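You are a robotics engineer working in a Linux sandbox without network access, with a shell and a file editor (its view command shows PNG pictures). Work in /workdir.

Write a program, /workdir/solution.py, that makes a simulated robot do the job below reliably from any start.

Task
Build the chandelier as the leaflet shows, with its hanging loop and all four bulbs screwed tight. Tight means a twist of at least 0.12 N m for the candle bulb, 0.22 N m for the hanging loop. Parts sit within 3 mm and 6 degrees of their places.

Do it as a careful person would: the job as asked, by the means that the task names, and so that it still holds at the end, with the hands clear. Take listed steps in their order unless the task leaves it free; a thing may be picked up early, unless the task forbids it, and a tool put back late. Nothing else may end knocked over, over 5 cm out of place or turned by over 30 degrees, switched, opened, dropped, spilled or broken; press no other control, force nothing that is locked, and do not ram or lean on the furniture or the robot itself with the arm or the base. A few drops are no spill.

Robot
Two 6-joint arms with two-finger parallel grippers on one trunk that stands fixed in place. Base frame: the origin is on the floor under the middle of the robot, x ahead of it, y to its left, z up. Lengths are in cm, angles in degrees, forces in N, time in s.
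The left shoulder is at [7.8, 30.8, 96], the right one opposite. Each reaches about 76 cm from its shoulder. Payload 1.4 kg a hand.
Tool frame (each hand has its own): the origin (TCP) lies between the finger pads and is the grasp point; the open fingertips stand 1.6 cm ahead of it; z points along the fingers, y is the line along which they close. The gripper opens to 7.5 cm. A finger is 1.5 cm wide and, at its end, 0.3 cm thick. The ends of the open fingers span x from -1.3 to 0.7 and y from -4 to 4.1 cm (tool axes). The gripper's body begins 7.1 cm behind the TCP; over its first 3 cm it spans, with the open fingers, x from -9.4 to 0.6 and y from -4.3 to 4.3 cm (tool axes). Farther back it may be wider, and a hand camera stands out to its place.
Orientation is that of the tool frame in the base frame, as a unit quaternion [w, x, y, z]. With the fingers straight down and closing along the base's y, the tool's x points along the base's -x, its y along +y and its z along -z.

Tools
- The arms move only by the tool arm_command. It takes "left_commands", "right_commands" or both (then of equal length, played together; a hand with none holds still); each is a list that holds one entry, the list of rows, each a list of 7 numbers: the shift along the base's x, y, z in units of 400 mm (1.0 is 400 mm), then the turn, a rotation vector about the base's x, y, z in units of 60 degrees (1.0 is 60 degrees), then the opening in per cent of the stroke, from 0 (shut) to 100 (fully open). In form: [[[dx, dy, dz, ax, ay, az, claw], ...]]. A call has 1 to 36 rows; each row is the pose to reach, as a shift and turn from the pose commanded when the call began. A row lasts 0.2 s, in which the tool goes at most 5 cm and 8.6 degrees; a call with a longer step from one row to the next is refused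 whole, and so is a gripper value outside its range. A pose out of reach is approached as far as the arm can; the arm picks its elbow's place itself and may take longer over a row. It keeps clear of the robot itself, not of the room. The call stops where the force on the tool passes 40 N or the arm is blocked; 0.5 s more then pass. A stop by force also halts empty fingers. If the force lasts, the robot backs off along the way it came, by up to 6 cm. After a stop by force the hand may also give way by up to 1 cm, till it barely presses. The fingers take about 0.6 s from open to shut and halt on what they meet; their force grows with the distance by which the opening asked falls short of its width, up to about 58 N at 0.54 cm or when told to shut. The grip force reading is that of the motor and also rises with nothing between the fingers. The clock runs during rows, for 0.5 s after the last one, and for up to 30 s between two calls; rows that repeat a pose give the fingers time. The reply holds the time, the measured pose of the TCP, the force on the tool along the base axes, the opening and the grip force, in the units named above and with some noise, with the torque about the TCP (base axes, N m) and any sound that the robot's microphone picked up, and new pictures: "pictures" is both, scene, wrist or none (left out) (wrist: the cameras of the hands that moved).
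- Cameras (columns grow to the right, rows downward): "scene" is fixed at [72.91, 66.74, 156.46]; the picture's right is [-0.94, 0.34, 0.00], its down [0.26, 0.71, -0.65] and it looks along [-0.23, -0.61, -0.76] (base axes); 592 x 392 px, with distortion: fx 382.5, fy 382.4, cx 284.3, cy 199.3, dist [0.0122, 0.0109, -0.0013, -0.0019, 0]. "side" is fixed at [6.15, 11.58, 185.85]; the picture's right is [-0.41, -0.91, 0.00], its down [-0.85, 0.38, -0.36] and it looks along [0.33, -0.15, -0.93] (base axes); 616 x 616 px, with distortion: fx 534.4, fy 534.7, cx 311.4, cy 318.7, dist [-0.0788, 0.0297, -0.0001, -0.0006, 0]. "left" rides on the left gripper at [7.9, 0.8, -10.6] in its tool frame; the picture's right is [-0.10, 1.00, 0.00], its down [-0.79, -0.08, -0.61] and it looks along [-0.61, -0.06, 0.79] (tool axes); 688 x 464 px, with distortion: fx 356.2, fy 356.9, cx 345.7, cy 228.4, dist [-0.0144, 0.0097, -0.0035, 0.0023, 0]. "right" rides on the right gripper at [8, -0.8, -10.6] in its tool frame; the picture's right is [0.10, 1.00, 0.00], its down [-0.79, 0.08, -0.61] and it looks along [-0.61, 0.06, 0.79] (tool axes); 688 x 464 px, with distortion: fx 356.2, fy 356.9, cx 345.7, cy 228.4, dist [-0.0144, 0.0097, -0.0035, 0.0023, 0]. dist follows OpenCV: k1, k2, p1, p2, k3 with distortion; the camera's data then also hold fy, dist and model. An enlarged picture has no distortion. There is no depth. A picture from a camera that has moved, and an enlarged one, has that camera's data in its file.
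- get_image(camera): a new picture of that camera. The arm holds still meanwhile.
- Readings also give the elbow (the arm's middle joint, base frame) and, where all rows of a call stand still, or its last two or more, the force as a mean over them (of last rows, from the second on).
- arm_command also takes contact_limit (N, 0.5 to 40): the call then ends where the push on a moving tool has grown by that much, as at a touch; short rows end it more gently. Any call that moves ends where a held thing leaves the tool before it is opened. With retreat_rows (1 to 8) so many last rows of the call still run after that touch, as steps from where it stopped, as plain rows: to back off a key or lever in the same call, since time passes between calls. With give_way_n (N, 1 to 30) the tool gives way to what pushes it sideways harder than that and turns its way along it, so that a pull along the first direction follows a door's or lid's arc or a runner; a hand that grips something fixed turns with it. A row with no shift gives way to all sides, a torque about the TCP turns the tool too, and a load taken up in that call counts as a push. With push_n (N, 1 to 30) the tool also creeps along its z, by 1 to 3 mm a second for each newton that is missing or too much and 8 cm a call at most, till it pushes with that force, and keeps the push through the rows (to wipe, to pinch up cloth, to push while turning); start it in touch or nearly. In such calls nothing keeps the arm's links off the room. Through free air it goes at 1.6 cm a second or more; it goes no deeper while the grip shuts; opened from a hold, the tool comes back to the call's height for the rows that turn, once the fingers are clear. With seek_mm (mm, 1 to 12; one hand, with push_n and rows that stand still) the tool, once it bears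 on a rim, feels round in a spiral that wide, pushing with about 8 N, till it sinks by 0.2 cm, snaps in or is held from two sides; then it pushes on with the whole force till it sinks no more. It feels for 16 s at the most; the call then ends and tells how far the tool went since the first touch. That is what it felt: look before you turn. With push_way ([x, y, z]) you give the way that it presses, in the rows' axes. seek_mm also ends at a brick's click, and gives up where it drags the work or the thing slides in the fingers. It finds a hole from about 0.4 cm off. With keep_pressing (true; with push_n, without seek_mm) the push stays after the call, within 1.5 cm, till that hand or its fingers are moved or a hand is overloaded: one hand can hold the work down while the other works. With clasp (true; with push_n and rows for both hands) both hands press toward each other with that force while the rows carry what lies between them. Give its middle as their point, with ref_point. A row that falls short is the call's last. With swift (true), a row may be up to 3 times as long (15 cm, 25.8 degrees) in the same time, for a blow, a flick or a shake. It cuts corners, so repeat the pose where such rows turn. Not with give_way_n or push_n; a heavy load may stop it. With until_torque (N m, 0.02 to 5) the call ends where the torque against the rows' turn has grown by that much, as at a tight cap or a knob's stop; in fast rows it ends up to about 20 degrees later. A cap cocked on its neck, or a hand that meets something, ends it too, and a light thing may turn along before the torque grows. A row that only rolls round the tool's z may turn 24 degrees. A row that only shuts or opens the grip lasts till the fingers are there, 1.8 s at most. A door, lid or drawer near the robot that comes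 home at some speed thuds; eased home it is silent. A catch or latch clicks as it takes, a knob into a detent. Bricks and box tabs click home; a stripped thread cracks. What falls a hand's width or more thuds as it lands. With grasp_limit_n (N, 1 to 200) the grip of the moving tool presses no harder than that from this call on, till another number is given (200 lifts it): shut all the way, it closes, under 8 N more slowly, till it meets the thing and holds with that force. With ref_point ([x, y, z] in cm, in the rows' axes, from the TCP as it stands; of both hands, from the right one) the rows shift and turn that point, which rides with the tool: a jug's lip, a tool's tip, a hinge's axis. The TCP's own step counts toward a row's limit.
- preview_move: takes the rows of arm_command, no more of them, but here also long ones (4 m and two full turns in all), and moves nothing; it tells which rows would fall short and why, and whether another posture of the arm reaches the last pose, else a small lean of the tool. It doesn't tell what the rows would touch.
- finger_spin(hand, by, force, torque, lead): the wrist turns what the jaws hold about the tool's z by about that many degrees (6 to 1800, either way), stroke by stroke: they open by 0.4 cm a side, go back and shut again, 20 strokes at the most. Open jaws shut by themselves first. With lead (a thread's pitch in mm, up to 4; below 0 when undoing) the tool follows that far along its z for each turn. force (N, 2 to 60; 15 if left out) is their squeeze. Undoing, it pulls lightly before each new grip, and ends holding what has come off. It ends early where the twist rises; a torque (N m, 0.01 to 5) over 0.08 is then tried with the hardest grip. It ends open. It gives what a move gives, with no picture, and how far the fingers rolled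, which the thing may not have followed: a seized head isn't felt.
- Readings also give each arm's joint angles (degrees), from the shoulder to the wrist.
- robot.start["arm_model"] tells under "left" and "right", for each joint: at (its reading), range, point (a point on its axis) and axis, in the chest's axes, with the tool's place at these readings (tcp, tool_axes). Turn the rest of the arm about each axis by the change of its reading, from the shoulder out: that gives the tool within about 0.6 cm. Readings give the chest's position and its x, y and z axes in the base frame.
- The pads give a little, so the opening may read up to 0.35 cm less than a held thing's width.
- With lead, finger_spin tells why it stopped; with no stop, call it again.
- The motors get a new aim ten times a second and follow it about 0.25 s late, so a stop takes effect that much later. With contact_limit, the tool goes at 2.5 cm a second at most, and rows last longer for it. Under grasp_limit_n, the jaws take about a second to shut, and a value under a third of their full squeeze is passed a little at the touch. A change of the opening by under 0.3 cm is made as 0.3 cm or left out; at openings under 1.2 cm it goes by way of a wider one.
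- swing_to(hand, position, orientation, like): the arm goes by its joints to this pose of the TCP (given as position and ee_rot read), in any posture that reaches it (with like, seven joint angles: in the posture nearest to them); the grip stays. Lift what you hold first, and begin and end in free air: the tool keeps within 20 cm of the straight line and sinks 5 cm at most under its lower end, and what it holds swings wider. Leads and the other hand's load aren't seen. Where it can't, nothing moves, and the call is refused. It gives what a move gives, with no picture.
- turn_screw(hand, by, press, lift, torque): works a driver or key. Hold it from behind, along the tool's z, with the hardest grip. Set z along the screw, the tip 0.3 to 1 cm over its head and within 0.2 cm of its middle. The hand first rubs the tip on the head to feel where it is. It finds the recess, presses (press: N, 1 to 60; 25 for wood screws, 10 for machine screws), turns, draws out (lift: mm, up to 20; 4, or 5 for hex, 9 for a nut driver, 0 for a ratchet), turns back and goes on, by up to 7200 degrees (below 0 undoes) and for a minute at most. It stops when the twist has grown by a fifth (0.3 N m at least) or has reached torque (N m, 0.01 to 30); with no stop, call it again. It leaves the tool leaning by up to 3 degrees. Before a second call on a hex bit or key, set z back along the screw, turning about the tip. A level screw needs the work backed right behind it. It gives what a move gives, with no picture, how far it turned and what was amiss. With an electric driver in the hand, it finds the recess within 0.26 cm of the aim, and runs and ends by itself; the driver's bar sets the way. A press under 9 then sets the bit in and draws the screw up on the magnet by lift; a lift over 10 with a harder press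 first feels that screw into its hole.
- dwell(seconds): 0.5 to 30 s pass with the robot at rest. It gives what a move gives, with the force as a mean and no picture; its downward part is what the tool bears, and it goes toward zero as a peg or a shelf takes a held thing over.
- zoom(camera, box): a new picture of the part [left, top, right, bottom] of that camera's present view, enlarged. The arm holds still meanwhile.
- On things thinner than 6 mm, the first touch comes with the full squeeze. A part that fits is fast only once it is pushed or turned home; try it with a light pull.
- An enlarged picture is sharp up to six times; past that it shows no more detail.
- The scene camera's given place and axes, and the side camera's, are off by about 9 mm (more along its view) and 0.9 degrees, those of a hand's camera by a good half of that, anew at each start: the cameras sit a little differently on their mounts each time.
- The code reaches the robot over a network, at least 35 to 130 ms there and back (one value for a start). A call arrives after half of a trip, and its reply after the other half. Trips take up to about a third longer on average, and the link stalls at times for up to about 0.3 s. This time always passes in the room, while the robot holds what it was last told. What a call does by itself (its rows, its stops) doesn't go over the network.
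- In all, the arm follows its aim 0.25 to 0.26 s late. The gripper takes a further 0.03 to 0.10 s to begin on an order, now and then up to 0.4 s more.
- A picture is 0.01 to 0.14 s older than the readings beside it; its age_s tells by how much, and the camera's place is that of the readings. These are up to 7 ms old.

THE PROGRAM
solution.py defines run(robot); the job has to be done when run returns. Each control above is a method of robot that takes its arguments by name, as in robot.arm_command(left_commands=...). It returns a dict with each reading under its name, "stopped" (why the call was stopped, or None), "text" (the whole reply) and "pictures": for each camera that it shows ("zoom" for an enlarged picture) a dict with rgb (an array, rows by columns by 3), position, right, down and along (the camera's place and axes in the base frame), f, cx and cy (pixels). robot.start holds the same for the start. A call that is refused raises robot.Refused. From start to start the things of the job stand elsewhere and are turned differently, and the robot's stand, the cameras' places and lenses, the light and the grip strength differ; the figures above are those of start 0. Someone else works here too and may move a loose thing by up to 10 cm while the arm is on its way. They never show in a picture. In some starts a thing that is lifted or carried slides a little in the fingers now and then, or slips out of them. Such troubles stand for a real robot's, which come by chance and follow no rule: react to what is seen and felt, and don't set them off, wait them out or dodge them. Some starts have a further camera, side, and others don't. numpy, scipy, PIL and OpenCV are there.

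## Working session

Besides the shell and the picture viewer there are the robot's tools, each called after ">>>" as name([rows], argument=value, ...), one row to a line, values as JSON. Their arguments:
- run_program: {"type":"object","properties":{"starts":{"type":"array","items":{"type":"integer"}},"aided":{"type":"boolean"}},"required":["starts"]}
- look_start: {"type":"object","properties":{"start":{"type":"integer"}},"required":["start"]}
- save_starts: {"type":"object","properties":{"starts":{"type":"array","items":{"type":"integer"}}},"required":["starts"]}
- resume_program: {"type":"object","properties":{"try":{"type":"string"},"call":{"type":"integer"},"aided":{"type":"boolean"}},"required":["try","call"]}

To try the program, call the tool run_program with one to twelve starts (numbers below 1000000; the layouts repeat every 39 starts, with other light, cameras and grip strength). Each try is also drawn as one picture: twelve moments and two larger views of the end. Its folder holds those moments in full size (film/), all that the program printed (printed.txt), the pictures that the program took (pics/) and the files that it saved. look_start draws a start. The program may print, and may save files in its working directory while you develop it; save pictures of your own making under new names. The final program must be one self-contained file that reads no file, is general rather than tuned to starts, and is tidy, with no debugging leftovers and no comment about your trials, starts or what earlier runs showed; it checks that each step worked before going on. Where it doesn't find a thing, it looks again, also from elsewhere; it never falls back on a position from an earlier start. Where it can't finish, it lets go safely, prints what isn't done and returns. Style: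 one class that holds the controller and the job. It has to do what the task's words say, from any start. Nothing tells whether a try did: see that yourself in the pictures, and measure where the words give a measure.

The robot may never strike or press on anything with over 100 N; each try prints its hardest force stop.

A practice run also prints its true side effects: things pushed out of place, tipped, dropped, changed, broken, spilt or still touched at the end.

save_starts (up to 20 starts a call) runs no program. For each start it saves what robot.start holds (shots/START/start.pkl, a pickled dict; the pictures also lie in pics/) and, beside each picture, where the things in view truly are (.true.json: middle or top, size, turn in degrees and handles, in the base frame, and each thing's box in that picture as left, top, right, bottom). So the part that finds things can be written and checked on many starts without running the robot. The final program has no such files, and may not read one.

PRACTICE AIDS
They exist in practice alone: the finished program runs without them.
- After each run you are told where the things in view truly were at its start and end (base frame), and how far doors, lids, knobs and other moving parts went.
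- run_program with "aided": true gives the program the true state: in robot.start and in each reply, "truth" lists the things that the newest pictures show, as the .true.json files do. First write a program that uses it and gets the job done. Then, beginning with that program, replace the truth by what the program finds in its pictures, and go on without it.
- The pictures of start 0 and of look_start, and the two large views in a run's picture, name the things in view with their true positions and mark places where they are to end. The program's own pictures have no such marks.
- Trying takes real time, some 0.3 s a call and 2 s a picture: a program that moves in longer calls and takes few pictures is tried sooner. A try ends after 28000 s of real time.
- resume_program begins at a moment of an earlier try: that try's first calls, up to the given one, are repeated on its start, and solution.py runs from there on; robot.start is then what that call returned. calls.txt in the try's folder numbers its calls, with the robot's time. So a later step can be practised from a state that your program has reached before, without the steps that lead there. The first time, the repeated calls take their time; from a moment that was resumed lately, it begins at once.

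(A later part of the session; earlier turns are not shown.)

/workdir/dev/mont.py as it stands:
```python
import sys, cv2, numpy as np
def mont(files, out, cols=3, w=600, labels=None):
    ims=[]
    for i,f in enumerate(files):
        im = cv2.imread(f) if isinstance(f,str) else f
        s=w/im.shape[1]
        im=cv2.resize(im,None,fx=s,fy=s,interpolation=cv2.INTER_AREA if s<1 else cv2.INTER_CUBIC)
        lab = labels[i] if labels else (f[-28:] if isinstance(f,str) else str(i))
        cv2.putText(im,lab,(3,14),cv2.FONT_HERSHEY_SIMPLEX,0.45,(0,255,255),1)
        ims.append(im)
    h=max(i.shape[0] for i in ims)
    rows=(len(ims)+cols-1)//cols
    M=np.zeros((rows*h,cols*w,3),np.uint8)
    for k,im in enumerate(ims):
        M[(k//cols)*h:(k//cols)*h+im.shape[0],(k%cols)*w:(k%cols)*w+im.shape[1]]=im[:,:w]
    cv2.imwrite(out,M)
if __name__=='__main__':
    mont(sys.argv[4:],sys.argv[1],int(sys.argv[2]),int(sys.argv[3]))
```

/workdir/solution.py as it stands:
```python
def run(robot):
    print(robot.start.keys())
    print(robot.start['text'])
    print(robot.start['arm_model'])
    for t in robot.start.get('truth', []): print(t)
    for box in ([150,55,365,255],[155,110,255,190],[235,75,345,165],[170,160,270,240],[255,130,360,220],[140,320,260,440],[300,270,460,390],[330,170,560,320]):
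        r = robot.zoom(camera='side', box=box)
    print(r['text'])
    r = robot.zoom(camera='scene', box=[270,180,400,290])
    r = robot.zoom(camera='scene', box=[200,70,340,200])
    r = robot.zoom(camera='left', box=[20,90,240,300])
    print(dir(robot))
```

```bash
cd /workdir; cat > dev/lib.py <<'EOF'
import numpy as np, cv2, pickle, os, time
from scipy.spatial.transform import Rotation as Rot
np.set_printoptions(precision=2,suppress=True,linewidth=170)
def rv(v): return Rot.from_rotvec(np.radians(np.asarray(v,float))).as_matrix()
def logr(R): return np.degrees(Rot.from_matrix(R).as_rotvec())
def quatR(q): return Rot.from_quat([q[1],q[2],q[3],q[0]]).as_matrix()
DOWN=np.diag([-1.,1,-1])
def ori(yaw,tilt=0,roll=0):
    return rv([0,0,yaw])@rv([0,-tilt,0])@rv([0,0,roll])@DOWN
SIDE={'left':1,'right':-1}
LO=np.array([-148,-88,2,-88,2,-118.]);HI=np.array([173,118,175,88,178,118.])
def fk(h,q):
    s=SIDE[h]
    A=rv([0,0,-s*q[0]]);S=np.array([6,30*s,96.])+A@[2,0,0]
    B=A@rv([0,q[1],0]);E=S+B@[0,0,26.4]
    C=B@rv([0,q[2]-90,0]);W=E+C@[24.5,0,6]
    D=C@rv([0,q[3]-90,0]);P=W+D@[0,0,-7.41]
    F=D@rv([s*(q[4]-90),0,0])@rv([0,0,s*q[5]])@DOWN
    return P+F@[4.4,0,16.62],F,(S,E,W,P)
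def ik(h,p,R):
    s=SIDE[h]
    P=np.asarray(p)-R@[4.4,0,16.62]-[6,30*s,96.]
    az=np.arctan2(P[1],P[0]);A=rv([0,0,np.degrees(az)])
    M=A.T@R@DOWN
    pit=np.arctan2(M[0,2],M[2,2]);yw=-np.arcsin(M[1,2]);ro=np.arctan2(M[1,0],M[1,1])
    r=np.hypot(P[0],P[1])-2+7.41*np.sin(pit);z=P[2]+7.41*np.cos(pit)
    d=np.hypot(r,z);L2=np.hypot(24.5,6)
    c=(26.4**2+d*d-L2*L2)/(2*26.4*d)
    if abs(c)>1: return None
    q2=np.arctan2(r,z)-np.arccos(c)
    fr=r-26.4*np.sin(q2);fz=z-26.4*np.cos(q2)
    cp=np.arctan2(6,24.5)-np.arctan2(fz,fr)
    return np.array([-s*np.degrees(az),np.degrees(q2),np.degrees(cp-q2)+90,np.degrees(pit-cp)+90,90+s*np.degrees(yw),s*np.degrees(ro)])
def margin(h,p,R):
    q=ik(h,p,R)
    return -99 if q is None else min((q-LO).min(),(HI-q).min())
class Dev:
    def __init__(s,robot):
        s.r=robot;s.last=dict(robot.start);s.log=[];s.claw={h:s.last[h+'_opening']/7.5*100 for h in SIDE};s.n=0
    def call(s,name,tag='',**k):
        r=getattr(s.r,name)(**k);s.n+=1
        s.last.update({a:b for a,b in r.items() if a not in('pictures',)})
        s.log.append(dict(n=s.n,name=name,tag=tag,args=k,reply=r,state={a:b for a,b in s.last.items() if a not in ('pictures','arm_model','text')}))
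        return r
    def save(s): pickle.dump(s.log,open('log.pkl','wb'))
    def pose(s,h): return np.array(s.last[h+'_position']),quatR(s.last[h+'_ee_rot'])
    def q(s,h): return np.delete(np.array(s.last[h+'_joint angles']),2)
    def rel(s,h,d,w=(0,0,0),n=None,claw=None,hold=0,**k):
        d=np.asarray(d,float);w=np.asarray(w,float)
        if claw is not None: s.claw[h]=claw
        if n is None: n=int(max(1,np.ceil(np.linalg.norm(d)/3),np.ceil(np.linalg.norm(w)/7)))
        rows=[[*(d*f/40),*(w*f/60),s.claw[h]] for f in list(np.arange(1,n+1)/n)+[1]*hold]
        return s.call('arm_command',**{h+'_commands':[[[float(x) for x in r] for r in rows]]},**k)
    def go(s,h,p,R,it=2,**k):
        for i in range(it):
            p0,R0=s.pose(h)
            r=s.rel(h,np.asarray(p)-p0,logr(R@R0.T),**k)
        p0,R0=s.pose(h)
        return p0-p,logr(R0@R.T),r['stopped']
    def pic(s,c,tag=''): return s.call('get_image',tag,camera=c)['pictures'][c]
    def zoomat(s,c,cam,p,half,tag=''):
        v=np.asarray(p)-cam['position'];z=v@cam['along']
        u=cam['f']*(v@cam['right'])/z+cam['cx'];w=cam['f']*(v@cam['down'])/z+cam['cy'];a=half*cam['f']/z
        H,W=cam['rgb'].shape[:2];b=a*W/H
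        box=[max(0,u-b),max(0,w-a),min(W,u+b),min(H,w+a)]
        return s.call('zoom',tag,camera=c,box=[int(round(x)) for x in box])['pictures']['zoom']
EOF
python3 - <<'EOF'
import sys; sys.path.insert(0,'/workdir/dev')
from lib import *
for s in [0,1,5]:
    d=pickle.load(open(f'/workdir/shots/{s}/start.pkl','rb'))
    for h in SIDE:
        q=np.delete(d['arm_model'][h]['at'],2);p,R,_=fk(h,q)
        print(p-d[h+'_position'],logr(R@quatR(d[h+'_ee_rot']).T),ik(h,p,R)-q)
    q=np.array([10,20,80,30,60,50.]);print(ik('left',*fk('left',q)[:2]),ik('right',*fk('right',q)[:2]))
EOF
cat > dev/e1.py <<'EOF'
def run(robot):
    D=Dev(robot);h='right';st=robot.start['pictures']
    print(os.getcwd(),os.path.exists('/workdir/dev/lib.py'))
    t0=time.time()
    print(D.go(h,[36,-25,100],ori(0),it=1)); print(D.last['text'])
    for i in range(3): print(D.go(h,[36,-25,100],ori(0),it=1))
    for ax in range(3):
        for sg in (1,-1):
            out=[]
            for i in range(8):
                p0,R0=D.pose(h);d=np.zeros(3);d[ax]=sg*0.15
                D.rel(h,d);p1,R1=D.pose(h);out.append(np.r_[p1-p0,logr(R1@R0.T),D.last[h+'_force']])
            print('axis',ax,sg);print(np.array(out))
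    for ax in range(3):
        for sg in (1,-1):
            out=[]
            for i in range(4):
                p0,R0=D.pose(h);d=np.zeros(3);d[ax]=sg*1
                D.rel(h,[0,0,0],d);p1,R1=D.pose(h);out.append(np.r_[p1-p0,logr(R1@R0.T),D.last[h+'_torque']])
            print('rot',ax,sg);print(np.array(out))
    print(time.time()-t0,D.n,D.last['t'])
    for yaw in (0,90,-90):
        print(D.go(h,[40,-25,95],ori(yaw)),D.q(h),ik(h,*D.pose(h)))
        D.zoomat('scene',st['scene'],[40,-25,108],20)
        D.pic(h)
    print(time.time()-t0,D.n,D.last['t'])
    D.save()
EOF
cat dev/lib.py dev/e1.py > solution.py
```

```text
[-0.01  0.01  0.01] [ 0.02 -0.02 -0.04] [ 0.  0. -0.  0.  0.  0.]
[-0.   -0.    0.02] [-0.02 -0.06  0.06] [ 0. -0.  0. -0.  0.  0.]
[10. 20. 80. 30. 60. 50.] [10. 20. 80. 30. 60. 50.]
[-0.01  0.02  0.01] [-0.01 -0.   -0.02] [ 0.  0. -0.  0.  0.  0.]
[-0.    0.02 -0.  ] [ 0.09  0.02 -0.01] [ 0. -0.  0. -0.  0.  0.]
[10. 20. 80. 30. 60. 50.] [10. 20. 80. 30. 60. 50.]
[-0.01  0.01  0.02] [-0.01  0.03  0.02] [-0.  0.  0. -0.  0. -0.]
[ 0.    0.01 -0.01] [ 0.   -0.07 -0.03] [ 0. -0.  0. -0.  0.  0.]
[10. 20. 80. 30. 60. 50.] [10. 20. 80. 30. 60. 50.]
```

>>> run_program(starts=[0])

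```text
start 0: the program ran to its end; ended at 68 s after 88 calls; force stops 0; side effects: none; picture: runs/004_start0/film.png
truly, at the start (base frame, cm): chandelier hub middle [36.3, -8.4, 83.2], turned 24.0 degrees; chandelier arm middle [33.5, 20.9, 80.7], turned 90.0 degrees; candle cup middle [61.3, 13.6, 74.8], turned -15.0 degrees; candle sleeve middle [68.5, -33.2, 76.6], turned -89.0 degrees; chandelier arm middle [38.7, 20.9, 80.7], turned 90.0 degrees; candle cup middle [48.0, 45.9, 74.8], turned 95.0 degrees; candle sleeve middle [51.6, -29.0, 76.6], turned -50.0 degrees; chandelier arm middle [43.9, 20.9, 80.7], turned 90.0 degrees; candle cup middle [66.3, -0.5, 74.8], turned 49.0 degrees; candle sleeve middle [36.9, -58.6, 76.6], turned -65.0 degrees; chandelier arm middle [49.1, 20.9, 80.7], turned 90.0 degrees; candle cup middle [43.8, 4.5, 74.8], turned -42.0 degrees; candle sleeve middle [58.5, -37.4, 76.6], turned 82.0 degrees; hub cover middle [36.7, -43.9, 75.5], turned -35.0 degrees; oak column middle [36.8, -19.1, 77.9], turned 99.0 degrees; brass collar middle [60.1, -22.1, 74.8], turned 79.0 degrees
truly, at the end (base frame, cm): chandelier hub middle [36.3, -8.4, 83.2], turned 24.0 degrees; chandelier arm middle [33.5, 20.9, 80.7], turned 90.0 degrees; candle cup middle [61.3, 13.6, 74.8], turned -15.0 degrees; candle sleeve middle [68.5, -33.2, 76.6], turned -89.0 degrees; chandelier arm middle [38.7, 20.9, 80.7], turned 90.0 degrees; candle cup middle [48.0, 45.9, 74.8], turned 95.0 degrees; candle sleeve middle [51.6, -29.0, 76.6], turned -50.0 degrees; chandelier arm middle [43.9, 20.9, 80.7], turned 90.0 degrees; candle cup middle [66.3, -0.5, 74.8], turned 49.0 degrees; candle sleeve middle [36.9, -58.6, 76.6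], turned -65.0 degrees; chandelier arm middle [49.1, 20.9, 80.7], turned 90.0 degrees; candle cup middle [43.8, 4.5, 74.8], turned -42.0 degrees; candle sleeve middle [58.5, -37.4, 76.6], turned 82.0 degrees; hub cover middle [36.7, -43.9, 75.5], turned -35.0 degrees; oak column middle [36.8, -19.1, 77.9], turned 99.0 degrees; brass collar middle [60.1, -22.1, 74.8], turned 79.0 degrees
1  0.01  0.14  0.11 -0.11 -0.   -1.5   0.1  -2.4 ]
 [-0.02  0.    0.15 -0.   -0.11  0.   -1.9   1.3  -2.7 ]]
axis 2 -1
[[ 0.02  0.   -0.01  0.    0.    0.    0.3   0.9  -0.6 ]
 [ 0.04  0.01 -0.07  0.   -0.11  0.11  4.2   1.1   3.  ]
 [ 0.   -0.02 -0.07 -0.   -0.   -0.11  3.1   0.6   2.5 ]
 [ 0.   -0.01 -0.17  0.    0.23  0.11  3.9   0.2   1.3 ]
 [ 0.04  0.02 -0.18 -0.   -0.11 -0.11  3.1   0.5   2.5 ]
 [-0.01  0.   -0.14  0.    0.11  0.11  4.5   1.6   2.1 ]
 [-0.02 -0.01 -0.17  0.    0.    0.    3.7   0.1   2.6 ]
 [ 0.01  0.   -0.2  -0.    0.11 -0.11  4.8   0.7   1.6 ]]
rot 0 1
[[ 0.01 -0.02  0.02  0.8  -0.12 -0.12 -0.08 -0.01 -0.08]
 [ 0.01  0.01 -0.04  1.03 -0.01  0.45 -0.03  0.06 -0.07]
 [ 0.02 -0.05  0.03  0.91 -0.11 -0.35 -0.08  0.08 -0.04]
 [-0.03  0.06  0.02  1.03 -0.01  0.45 -0.08  0.03 -0.06]]
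rot 0 -1
[[ 0.   -0.06 -0.02 -0.57 -0.12  0.11  0.01 -0.01  0.03]
 [-0.03 -0.05  0.02 -0.8   0.01 -0.34  0.03 -0.07  0.03]
 [ 0.02 -0.11 -0.03 -1.03 -0.12  0.12  0.07  0.02  0.09]
 [-0.12  0.02  0.02 -0.8   0.11  0.12  0.05 -0.03  0.03]]
rot 1 1
[[ 0.06  0.01  0.21 -0.11  0.34  0.    0.03 -0.06  0.02]
 [-0.04  0.01 -0.1  -0.12  1.03  0.   -0.02 -0.04  0.04]
 [ 0.    0.    0.04 -0.12  0.8   0.    0.02 -0.03  0.03]
 [ 0.04  0.04  0.11 -0.23  1.15  0.   -0.01  0.03  0.06]]
rot 1 -1
[[ 0.12 -0.02 -0.25  0.12 -0.23 -0.   -0.01  0.05  0.03]
 [-0.02  0.01 -0.09  0.   -0.57  0.    0.03 -0.01  0.05]
 [ 0.02 -0.03  0.04  0.12 -0.92 -0.   -0.03  0.03 -0.01]
 [ 0.04  0.02  0.04  0.   -0.92  0.12  0.04  0.02  0.01]]
rot 2 1
[[-0.04  0.02 -0.08 -0.23 -0.23  0.12  0.04  0.07 -0.03]
 [-0.09  0.   -0.01  0.12  0.    1.14 -0.02  0.04 -0.08]
 [ 0.01 -0.05  0.    0.01  0.    0.92  0.    0.03 -0.04]
 [-0.02  0.07  0.01 -0.1  -0.11  1.03  0.02  0.    0.02]]
rot 2 -1
[[ 0.02 -0.02 -0.01  0.11  0.   -0.46 -0.02  0.01  0.05]
 [ 0.    0.01  0.   -0.01 -0.   -0.69 -0.04  0.05  0.02]
 [ 0.03  0.03  0.   -0.01 -0.12 -0.92 -0.08  0.09  0.03]
 [ 0.02  0.03  0.02 -0.12 -0.   -0.92  0.    0.01  0.05]]
67.39076542854309 76 59.5
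(array([-0.05,  0.05,  0.02]), array([-0.23, -0.23, -0.11]), None) [ 7.6 25.6 79.8 74.4 90.2  7.6] [ 7.6  25.55 79.92 74.33 90.26  7.71]
(array([ 0.13,  0.05, -0.06]), array([0.  , 0.  , 0.16]), None) [ 15.4  18.2  90.3  71.5  90.  -74.7] [ 15.48  18.25  90.3   71.46  90.   -74.68]
(array([0.  , 0.38, 0.12]), array([  -0.  ,   -0.  , -137.18]), None) [  15.5   11.2   98.9   70.    90.  -117.3] [  15.51   11.16   98.87   69.98   90.   -117.31]
84.78787684440613 88 68.3
```

```bash
cd /workdir; ls runs/004_start0 runs/004_start0/pics; head -75 runs/004_start0/printed.txt | cut -c1-200; python3 dev/mont.py dev/m1.png 3 592 runs/004_start0/pics/0[6-9]*.png
```

```text
runs/004_start0:
calls.txt
film
film.png
log.pkl
pics
printed.txt
solution.py

runs/004_start0/pics:
000_left.json
000_left.png
000_right.json
000_right.png
000_scene.json
000_scene.png
000_side.json
000_side.png
090_zoom.json
090_zoom.png
091_right.json
091_right.png
095_zoom.json
095_zoom.png
096_right.json
096_right.png
099_zoom.json
099_zoom.png
100_right.json
100_right.png
/workdir/runs/004_start0 True
(array([-0.2 ,  0.04,  0.09]), array([ 0.34, -0.11,  0.23]), None)
t: 2.6
left_position: [28.77, 42.59, 97.09]
left_ee_rot: [0.0, 0.0, 1.0, 0.005]
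left_force: [-1.4, -0.2, -0.8]
left_torque: [0.0, 0.01, 0.0]
left_opening: 7.5
left_grasp_force: 0.1
left_joint angles: [-24.6, 5.7, 0.0, 100.6, 73.4, 90.5, -24.5]
left_elbow: [10.19, 31.9, 122.28]
right_position: [35.8, -24.96, 100.09]
right_ee_rot: [0.001, -0.002, 1.0, 0.003]
right_force: [-6.9, -1.9, -4.5]
right_torque: [0.07, -0.09, 0.07]
right_opening: 7.5
right_grasp_force: 0.1
right_joint angles: [8.2, 16.4, 0.0, 81.0, 82.5, 89.6, 8.0]
right_elbow: [15.29, -28.59, 121.29]
right joints allow a turn about the tool's z of: [110.0, -130.0]
chest position: [-0.0, -0.01, 96.0]
chest axes: [[1.0, 0.0, 0.0], [0.0, 1.0, 0.0], [0.0, 0.0, 1.0]]
(array([ 0.02,  0.02, -0.08]), array([0.34, 0.  , 0.11]), None)
(array([ 0.03, -0.13,  0.04]), array([-0.46, -0.23, -0.23]), None)
(array([ 0.03, -0.04,  0.08]), array([-0.23,  0.11, -0.23]), None)
axis 0 1
[[ 0.09  0.01 -0.07  0.    0.    0.   -6.4  -1.8  -2.7 ]
 [ 0.13  0.01  0.06  0.    0.    0.   -3.5   0.5  -2.  ]
 [ 0.24  0.01 -0.02  0.    0.    0.   -5.4  -1.2  -2.8 ]
 [ 0.14  0.01 -0.03 -0.   -0.11 -0.11 -4.3  -1.4  -2.4 ]
 [ 0.14 -0.01 -0.03  0.    0.11 -0.   -5.4   0.   -3.  ]
 [ 0.15  0.02  0.04 -0.   -0.11  0.   -4.6  -0.9  -2.1 ]
 [ 0.12  0.02  0.06  0.    0.    0.   -5.8  -0.7  -1.6 ]
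 [ 0.12  0.01 -0.05  0.    0.    0.   -4.   -0.6  -2.  ]]
axis 0 -1
[[ 0.    0.    0.    0.    0.    0.   -2.   -1.1  -1.6 ]
 [-0.01  0.01  0.    0.    0.    0.    1.9   0.1   1.8 ]
 [-0.19 -0.01 -0.17 -0.11  0.46 -0.    4.    0.3   1.9 ]
 [-0.12  0.   -0.11  0.12  0.23 -0.    4.4   0.3   2.3 ]
 [-0.11  0.    0.   -0.11  0.12  0.12  4.5   0.6   1.2 ]
 [-0.14 -0.03  0.01  0.    0.    0.    5.7   0.4   2.6 ]
 [-0.15  0.    0.01  0.    0.11 -0.    5.3   0.    2.  ]
 [-0.15 -0.03 -0.03  0.    0.    0.    4.1  -0.5   1.3 ]]
axis 1 1
[[-0.09  0.14  0.01  0.    0.    0.11  3.1  -0.3   1.6 ]
 [ 0.    0.06  0.01  0.    0.    0.    2.7  -1.    1.  ]
 [-0.02  0.16 -0.02  0.    0.    0.    5.3  -0.7   1.9 ]
 [-0.05  0.18  0.03  0.    0.    0.    2.1   0.5   0.9 ]
 [-0.02  0.14 -0.02  0.    0.11 -0.   -2.3  -1.9  -2.1 ]
 [-0.02  0.15  0.02  0.    0.    0.   -2.   -1.3  -1.3 ]
 [-0.04  0.13  0.01 -0.   -0.11  0.    0.5  -0.6  -0.2 ]
 [ 0.03  0.07 -0.01  0.    0.    0.    0.   -0.9  -1.4 ]]
axis 1 -1
[[ 0.01 -0.03  0.    0.    0.    0.    0.7  -0.4  -0.5 ]
 [-0.01 -0.05  0.   -0.   -0.   -0.11  1.6   0.2  -0.6 ]
 [ 0.02 -0.04  0.01 -0.12 -0.   -0.11  2.7   1.3   0.8 ]
 [ 0.   -0.03  0.    0.    0.    0.    1.5   0.8   0.4 ]
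 [ 0.04 -0.21 -0.01  0.    0.    0.    2.3   1.3   1.7 ]
 [ 0.   -0.16  0.01  0.    0.    0.    4.2   0.9   1.4 ]
 [ 0.02 -0.17 -0.01  0.    0.    0.    4.7   1.5   1.6 ]
 [ 0.03 -0.1  -0.01  0.    0.    0.    2.8   1.3   0.8 ]]
axis 2 1
[[-0.02 -0.02  0.05  0.    0.    0.    0.6   0.7  -0.6 ]
 [-0.03 -0.04  0.01  0.    0.    0.   -2.    0.6  -2.4 ]
 [-0.03  0.01  0.13  0.    0.11 -0.   -1.8   1.1  -3.2 ]
 [ 0.05  0.01  0.17 -0.   -0.11  0.   -1.   -0.4  -1.5 ]
 [-0.03  0.    0.14  0.11 -0.11 -0.    2.2   1.6   0.3 ]
 [-0.03 -0.03  0.26 -0.11  0.11  0.   -1.9   0.5  -2.1 ]
 [ 0.01  0.01  0.14  0.11 -0.11 -0.   -1.5   0.1  -2.4 ]
 [-0.02  0.    0.15 -0.   -0.11  0.   -1.9   1.3  -2.7 ]]
axis 2 -1
[[ 0.02  0.   -0.01  0.    0.    0.    0.3   0.9  -0.6 ]
 [ 0.04  0.01 -0.07  0.   -0.11  0.11  4.2   1.1   3.  ]
 [ 0.   -0.02 -0.07 -0.   -0.   -0.11  3.1   0.6   2.5 ]
 [ 0.   -0.01 -0.17  0.    0.23  0.11  3.9   0.2   1.3 ]
```

```bash
cd /workdir; python3 dev/mont.py dev/m1.png 3 620 runs/004_start0/pics/{090,095,099}_zoom.png runs/004_start0/pics/{091,096,100}_right.png; sed -n '1,6p;80,100p' runs/004_start0/calls.txt
```

```text
1 2.6 s arm_command
2 3.4 s arm_command
3 4.1 s arm_command
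4 4.9 s arm_command
5 5.6 s arm_command
6 6.4 s arm_command
80 61.5 s get_image
81 64.7 s arm_command
82 65.4 s arm_command
83 65.5 s zoom
84 65.5 s get_image
85 67.5 s arm_command
86 68.3 s arm_command
87 68.3 s zoom
88 68.4 s get_image
```

View /workdir/dev/m1.png

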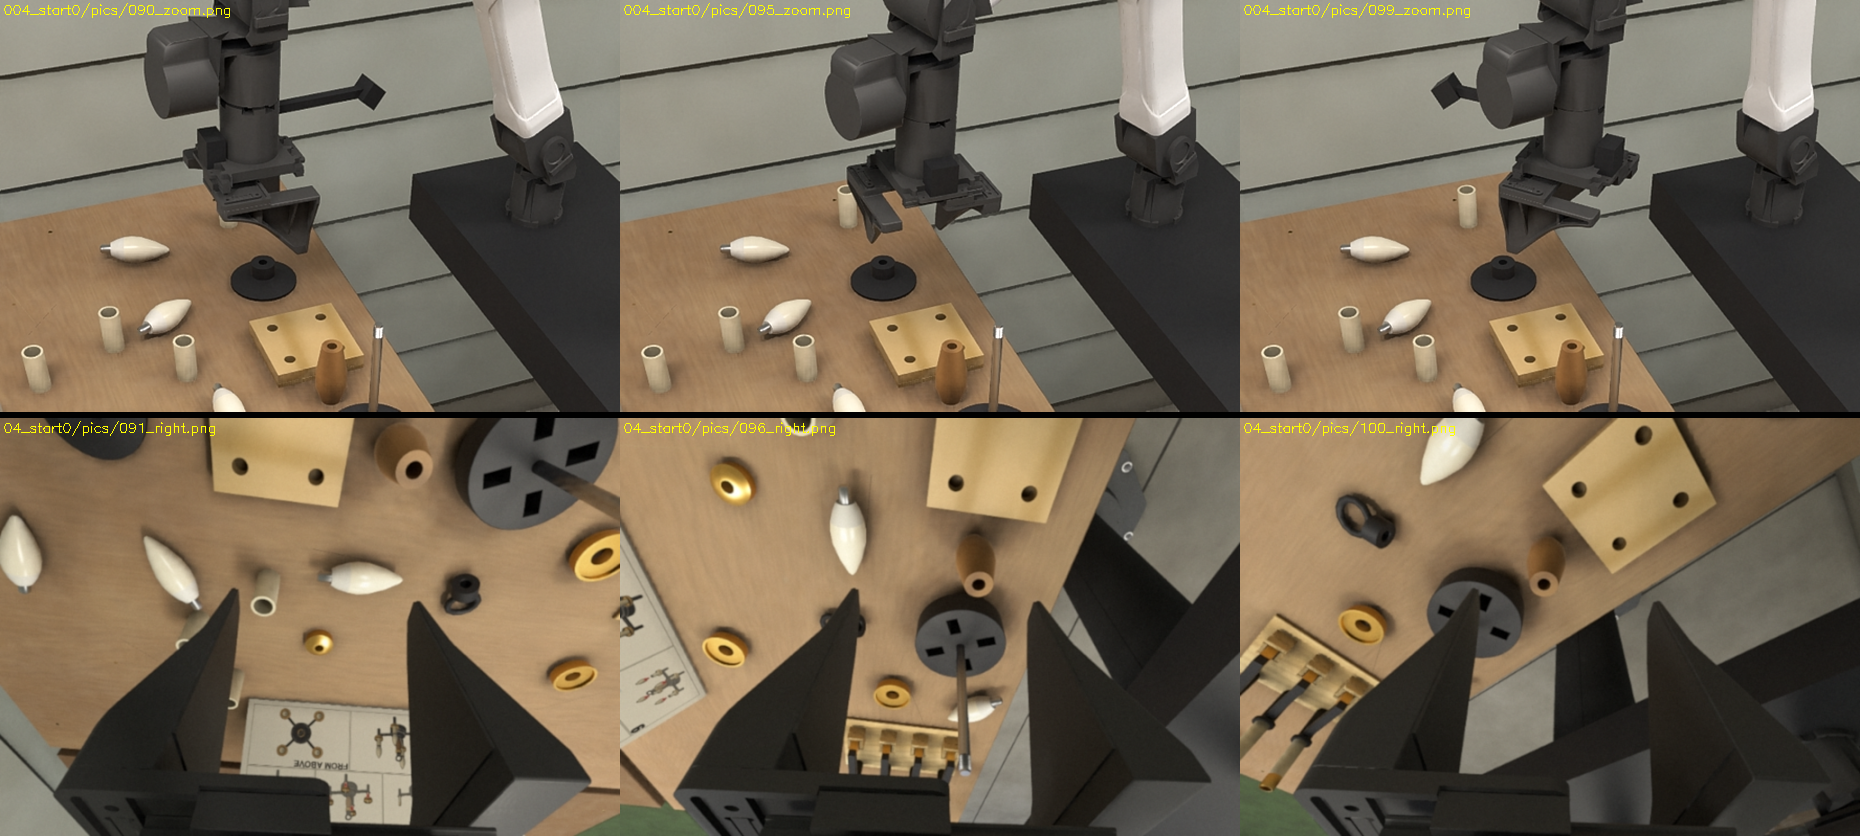

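```bash
cd /workdir; cat > dev/e2.py <<'EOF'
import sys; sys.path.insert(0,'/workdir/dev')
from lib import *
def run(robot):
    D=Dev(robot);st=robot.start['pictures'];T=robot.start['truth']
    pickle.dump(robot.start,open('start.pkl','wb'))
    hub=[t for t in T if t['name']=='chandelier hub'][0]['centre']
    rng=np.random.default_rng(1)
    seen=set()
    for t in T:
        if t['name'] in seen: continue
        seen.add(t['name'])
        for c in ('side','scene'):
            D.zoomat(c,st[c],t['centre'],max(t['size'])*0.5+1.5,tag=t['name'])
    for h in ('right','left'):
        s=SIDE[h]
        for k in range(22):
            while True:
                p=np.array([rng.uniform(24,58),s*rng.uniform(-5,45),rng.uniform(98,108)])
                az=np.degrees(np.arctan2(p[1]-30*s,p[0]-6))
                R=ori(az,rng.choice([0,0,15,30]),rng.uniform(-100,100))
                c=p+R@[7.9,0,-10.6];a=R@[-.61,0,.79];g=c+a*(75-c[2])/a[2]
                if margin(h,p,R)>5 and 28<g[0]<65 and -50<g[1]<35 and a[2]<-0.55: break
            for part in range(3):
                q0=D.q(h);q1=ik(h,p,R)
                if np.abs(q1-q0).max()>60 :
                    pm,Rm,_=fk(h,q0+(q1-q0)*50/np.abs(q1-q0).max());pm[2]=max(pm[2],99);D.go(h,pm,Rm,it=1)
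            D.go(h,p,R,it=1,hold=1);D.pic(h,'cal')
            if k%5==0:
                for d in ([0,1,0],[0,-1,0],[1,0,0],[-1,0,0]):
                    D.rel(h,d,hold=1);D.pic(h,'hyst')
        D.go(h,*fk(h,np.r_[D.q(h)[:5],0])[:2],it=1)
        D.go(h,[25,45*s,100],ori(0),it=1)
    D.save()
EOF
cp dev/e2.py solution.py
```

```text
(no output)
```

>>> run_program(starts=[0,6,11], aided=true)

```text
start 0: the program ran to its end; ended at 213 s after 218 calls; force stops 0; side effects: none; picture: runs/005_start0/film.png
truly, at the start (base frame, cm): chandelier hub middle [36.3, -8.4, 83.2], turned 24.0 degrees; chandelier arm middle [33.5, 20.9, 80.7], turned 90.0 degrees; candle cup middle [61.3, 13.6, 74.8], turned -15.0 degrees; candle sleeve middle [68.5, -33.2, 76.6], turned -89.0 degrees; chandelier arm middle [38.7, 20.9, 80.7], turned 90.0 degrees; candle cup middle [48.0, 45.9, 74.8], turned 95.0 degrees; candle sleeve middle [51.6, -29.0, 76.6], turned -50.0 degrees; chandelier arm middle [43.9, 20.9, 80.7], turned 90.0 degrees; candle cup middle [66.3, -0.5, 74.8], turned 49.0 degrees; candle sleeve middle [36.9, -58.6, 76.6], turned -65.0 degrees; chandelier arm middle [49.1, 20.9, 80.7], turned 90.0 degrees; candle cup middle [43.8, 4.5, 74.8], turned -42.0 degrees; candle sleeve middle [58.5, -37.4, 76.6], turned 82.0 degrees; hub cover middle [36.7, -43.9, 75.5], turned -35.0 degrees; oak column middle [36.8, -19.1, 77.9], turned 99.0 degrees; brass collar middle [60.1, -22.1, 74.8], turned 79.0 degrees
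truly, at the end (base frame, cm): chandelier hub middle [36.3, -8.4, 83.2], turned 24.0 degrees; chandelier arm middle [33.5, 20.9, 80.7], turned 90.0 degrees; candle cup middle [61.3, 13.6, 74.8], turned -15.0 degrees; candle sleeve middle [68.5, -33.2, 76.6], turned -89.0 degrees; chandelier arm middle [38.7, 20.9, 80.7], turned 90.0 degrees; candle cup middle [48.0, 45.9, 74.8], turned 95.0 degrees; candle sleeve middle [51.6, -29.0, 76.6], turned -50.0 degrees; chandelier arm middle [43.9, 20.9, 80.7], turned 90.0 degrees; candle cup middle [66.3, -0.5, 74.8], turned 49.0 degrees; candle sleeve middle [36.9, -58.6, 76.6], turned -65.0 degrees; chandelier arm middle [49.1, 20.9, 80.7], turned 90.0 degrees; candle cup middle [43.8, 4.5, 74.8], turned -42.0 degrees; candle sleeve middle [58.5, -37.4, 76.6], turned 82.0 degrees; hub cover middle [36.7, -43.9, 75.5], turned -35.0 degrees; oak column middle [36.8, -19.1, 77.9], turned 99.0 degrees; brass collar middle [60.1, -22.1, 74.8], turned 79.0 degrees

start 6: the program ran to its end; ended at 218 s after 219 calls; force stops 0; side effects: none; picture: runs/005_start6/film.png
truly, at the start (base frame, cm): chandelier hub middle [47.5, 3.7, 83.2], turned 33.0 degrees; chandelier arm middle [28.5, 20.9, 80.7], turned 90.0 degrees; candle cup middle [61.6, 15.3, 74.8], turned 66.0 degrees; candle sleeve middle [59.5, 0.2, 76.6], turned -65.0 degrees; chandelier arm middle [33.7, 20.9, 80.7], turned 90.0 degrees; candle cup middle [34.1, 41.4, 74.8], turned 4.0 degrees; candle sleeve middle [42.3, -33.6, 76.6], turned -24.0 degrees; chandelier arm middle [38.9, 20.9, 80.7], turned 90.0 degrees; candle cup middle [45.4, 35.5, 74.8], turned 51.0 degrees; candle sleeve middle [54.0, -21.4, 76.6], turned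 28.0 degrees; chandelier arm middle [44.1, 20.9, 80.7], turned 90.0 degrees; candle cup middle [57.6, 38.4, 74.8], turned -121.0 degrees; candle sleeve middle [54.2, -6.5, 76.6], turned -86.0 degrees; hub cover middle [55.5, -51.6, 75.5], turned 134.0 degrees; oak column middle [64.1, -36.6, 77.9], turned 22.0 degrees; brass collar middle [43.5, -42.1, 74.8], turned -29.0 degrees
truly, at the end (base frame, cm): chandelier hub middle [47.5, 3.7, 83.2], turned 33.0 degrees; chandelier arm middle [28.5, 20.9, 80.7], turned 90.0 degrees; candle cup middle [61.6, 15.3, 74.8], turned 66.0 degrees; candle sleeve middle [59.5, 0.2, 76.6], turned -65.0 degrees; chandelier arm middle [33.7, 20.9, 80.7], turned 90.0 degrees; candle cup middle [34.1, 41.4, 74.8], turned 4.0 degrees; candle sleeve middle [42.3, -33.6, 76.6], turned -24.0 degrees; chandelier arm middle [38.9, 20.9, 80.7], turned 90.0 degrees; candle cup middle [45.4, 35.5, 74.8], turned 51.0 degrees; candle sleeve middle [54.0, -21.4, 76.6], turned 28.0 degrees; chandelier arm middle [44.1, 20.9, 80.7], turned 90.0 degrees; candle cup middle [57.6, 38.4, 74.8], turned -121.0 degrees; candle sleeve middle [54.2, -6.5, 76.6], turned -86.0 degrees; hub cover middle [55.5, -51.6, 75.5], turned 134.0 degrees; oak column middle [64.1, -36.6, 77.9], turned 22.0 degrees; brass collar middle [43.5, -42.1, 74.8], turned -29.0 degrees

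start 11: the program ran to its end; ended at 212 s after 219 calls; force stops 0; side effects: none; picture: runs/005_start11/film.png
truly, at the start (base frame, cm): chandelier hub middle [44.6, 8.0, 83.2], turned -15.0 degrees; chandelier arm middle [28.5, 35.9, 80.7], turned 90.0 degrees; candle cup middle [60.2, 45.0, 74.8], turned 9.0 degrees; candle sleeve middle [61.4, 6.9, 76.6], turned 130.0 degrees; chandelier arm middle [33.7, 35.9, 80.7], turned 90.0 degrees; candle cup middle [34.5, 51.8, 74.8], turned -16.0 degrees; candle sleeve middle [41.3, -4.0, 76.6], turned 174.0 degrees; chandelier arm middle [38.9, 35.9, 80.7], turned 90.0 degrees; candle cup middle [58.6, 27.6, 74.8], turned 50.0 degrees; candle sleeve middle [33.2, -39.4, 76.6], turned 120.0 degrees; chandelier arm middle [44.1, 35.9, 80.7], turned 90.0 degrees; candle cup middle [61.0, 16.1, 74.8], turned -174.0 degrees; candle sleeve middle [55.0, 13.1, 76.6], turned -90.0 degrees; hub cover middle [49.8, -27.7, 75.5], turned 100.0 degrees; oak column middle [26.9, 8.9, 77.9], turned -112.0 degrees; brass collar middle [39.0, -21.9, 74.8], turned -65.0 degrees
truly, at the end (base frame, cm): chandelier hub middle [44.6, 8.0, 83.2], turned -15.0 degrees; chandelier arm middle [28.5, 35.9, 80.7], turned 90.0 degrees; candle cup middle [60.2, 45.0, 74.8], turned 9.0 degrees; candle sleeve middle [61.4, 6.9, 76.6], turned 130.0 degrees; chandelier arm middle [33.7, 35.9, 80.7], turned 90.0 degrees; candle cup middle [34.5, 51.8, 74.8], turned -16.0 degrees; candle sleeve middle [41.3, -4.0, 76.6], turned 174.0 degrees; chandelier arm middle [38.9, 35.9, 80.7], turned 90.0 degrees; candle cup middle [58.6, 27.6, 74.8], turned 50.0 degrees; candle sleeve middle [33.2, -39.4, 76.6], turned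 120.0 degrees; chandelier arm middle [44.1, 35.9, 80.7], turned 90.0 degrees; candle cup middle [61.0, 16.1, 74.8], turned -174.0 degrees; candle sleeve middle [55.0, 13.1, 76.6], turned -90.0 degrees; hub cover middle [49.8, -27.7, 75.5], turned 100.0 degrees; oak column middle [26.9, 8.9, 77.9], turned -112.0 degrees; brass collar middle [39.0, -21.9, 74.8], turned -65.0 degrees
```

```bash
cd /workdir; ls runs; ls -la --time-style=full-iso runs/*/log.pkl
```

```text
002_start0
004_start0
005_start0
005_start11
005_start6
-rw-r--r-- 1 agent agent  5145107 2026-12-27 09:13:45.450981928 +0000 runs/004_start0/log.pkl
-rw-r--r-- 1 agent agent 94187707 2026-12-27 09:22:12.762959145 +0000 runs/005_start0/log.pkl
-rw-r--r-- 1 agent agent 94194791 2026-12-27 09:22:05.374959477 +0000 runs/005_start11/log.pkl
-rw-r--r-- 1 agent agent 94191966 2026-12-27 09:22:20.462958799 +0000 runs/005_start6/log.pkl
```

```bash
cd /workdir; df -h . | tail -1; ls runs/005_start0/pics | head -12; python3 - <<'EOF'
import sys; sys.path.insert(0,'dev')
from lib import *; from mont import mont
L=pickle.load(open('runs/005_start0/log.pkl','rb'))
L2=pickle.load(open('runs/005_start6/log.pkl','rb'))
ims=[]
for LL,k in ((L,0),(L,1),(L2,1)):
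  for e in LL[:14][k::2]:
    im=e['reply']['pictures']['zoom']['rgb'][:,:,::-1].copy()
    H,W=im.shape[:2];im=im[:,(W-H)//2:(W+H)//2].copy();ims.append(im)
mont(ims,'dev/m1.png',7,280)
print(L[0]['reply']['text']);print({k:v for k,v in L[0]['reply']['pictures']['zoom'].items() if k!='rgb'},L[0]['args'],L[0]['reply'].keys())
print([ (e['reply']['pictures']['zoom']['f'],e['args']['box']) for e in L[:14]])
EOF
```

```text
/dev/vda        252G  2.0G   80G   3% /
000_left.json
000_left.png
000_right.json
000_right.png
000_scene.json
000_scene.png
000_side.json
000_side.png
001_zoom.json
001_zoom.png
002_zoom.json
002_zoom.png
5.79 times; it has an f, cx and cy of its own
{'position': array([  6.15,  11.58, 185.85]), 'right': array([-0.41, -0.91,  0.  ]), 'down': array([-0.85,  0.38, -0.36]), 'along': array([ 0.33, -0.15, -0.93]), 'f': 3096.4, 'cx': 141.5, 'cy': 204.6, 'age_s': 0.1} {'camera': 'side', 'box': [287, 284, 393, 389]} dict_keys(['stopped', 'text', '5.79 times; it has an f, cx and cy of its own', 'truth', 'pictures'])
[(3096.4, [287, 284, 393, 389]), (2003.6, [257, 109, 370, 184]), (4208.9, [173, 372, 250, 449]), (2420.5, [324, 195, 417, 257]), (7883.0, [185, 273, 222, 310]), (4532.7, [230, 232, 280, 265]), (7883.0, [357, 174, 391, 208]), (5834.7, [170, 124, 209, 149]), (6044.5, [452, 259, 505, 312]), (4422.7, [247, 84, 298, 118]), (6546.4, [358, 298, 408, 348]), (4350.2, [272, 121, 324, 155]), (7883.0, [333, 225, 362, 253]), (5872.8, [208, 146, 241, 168])]
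```

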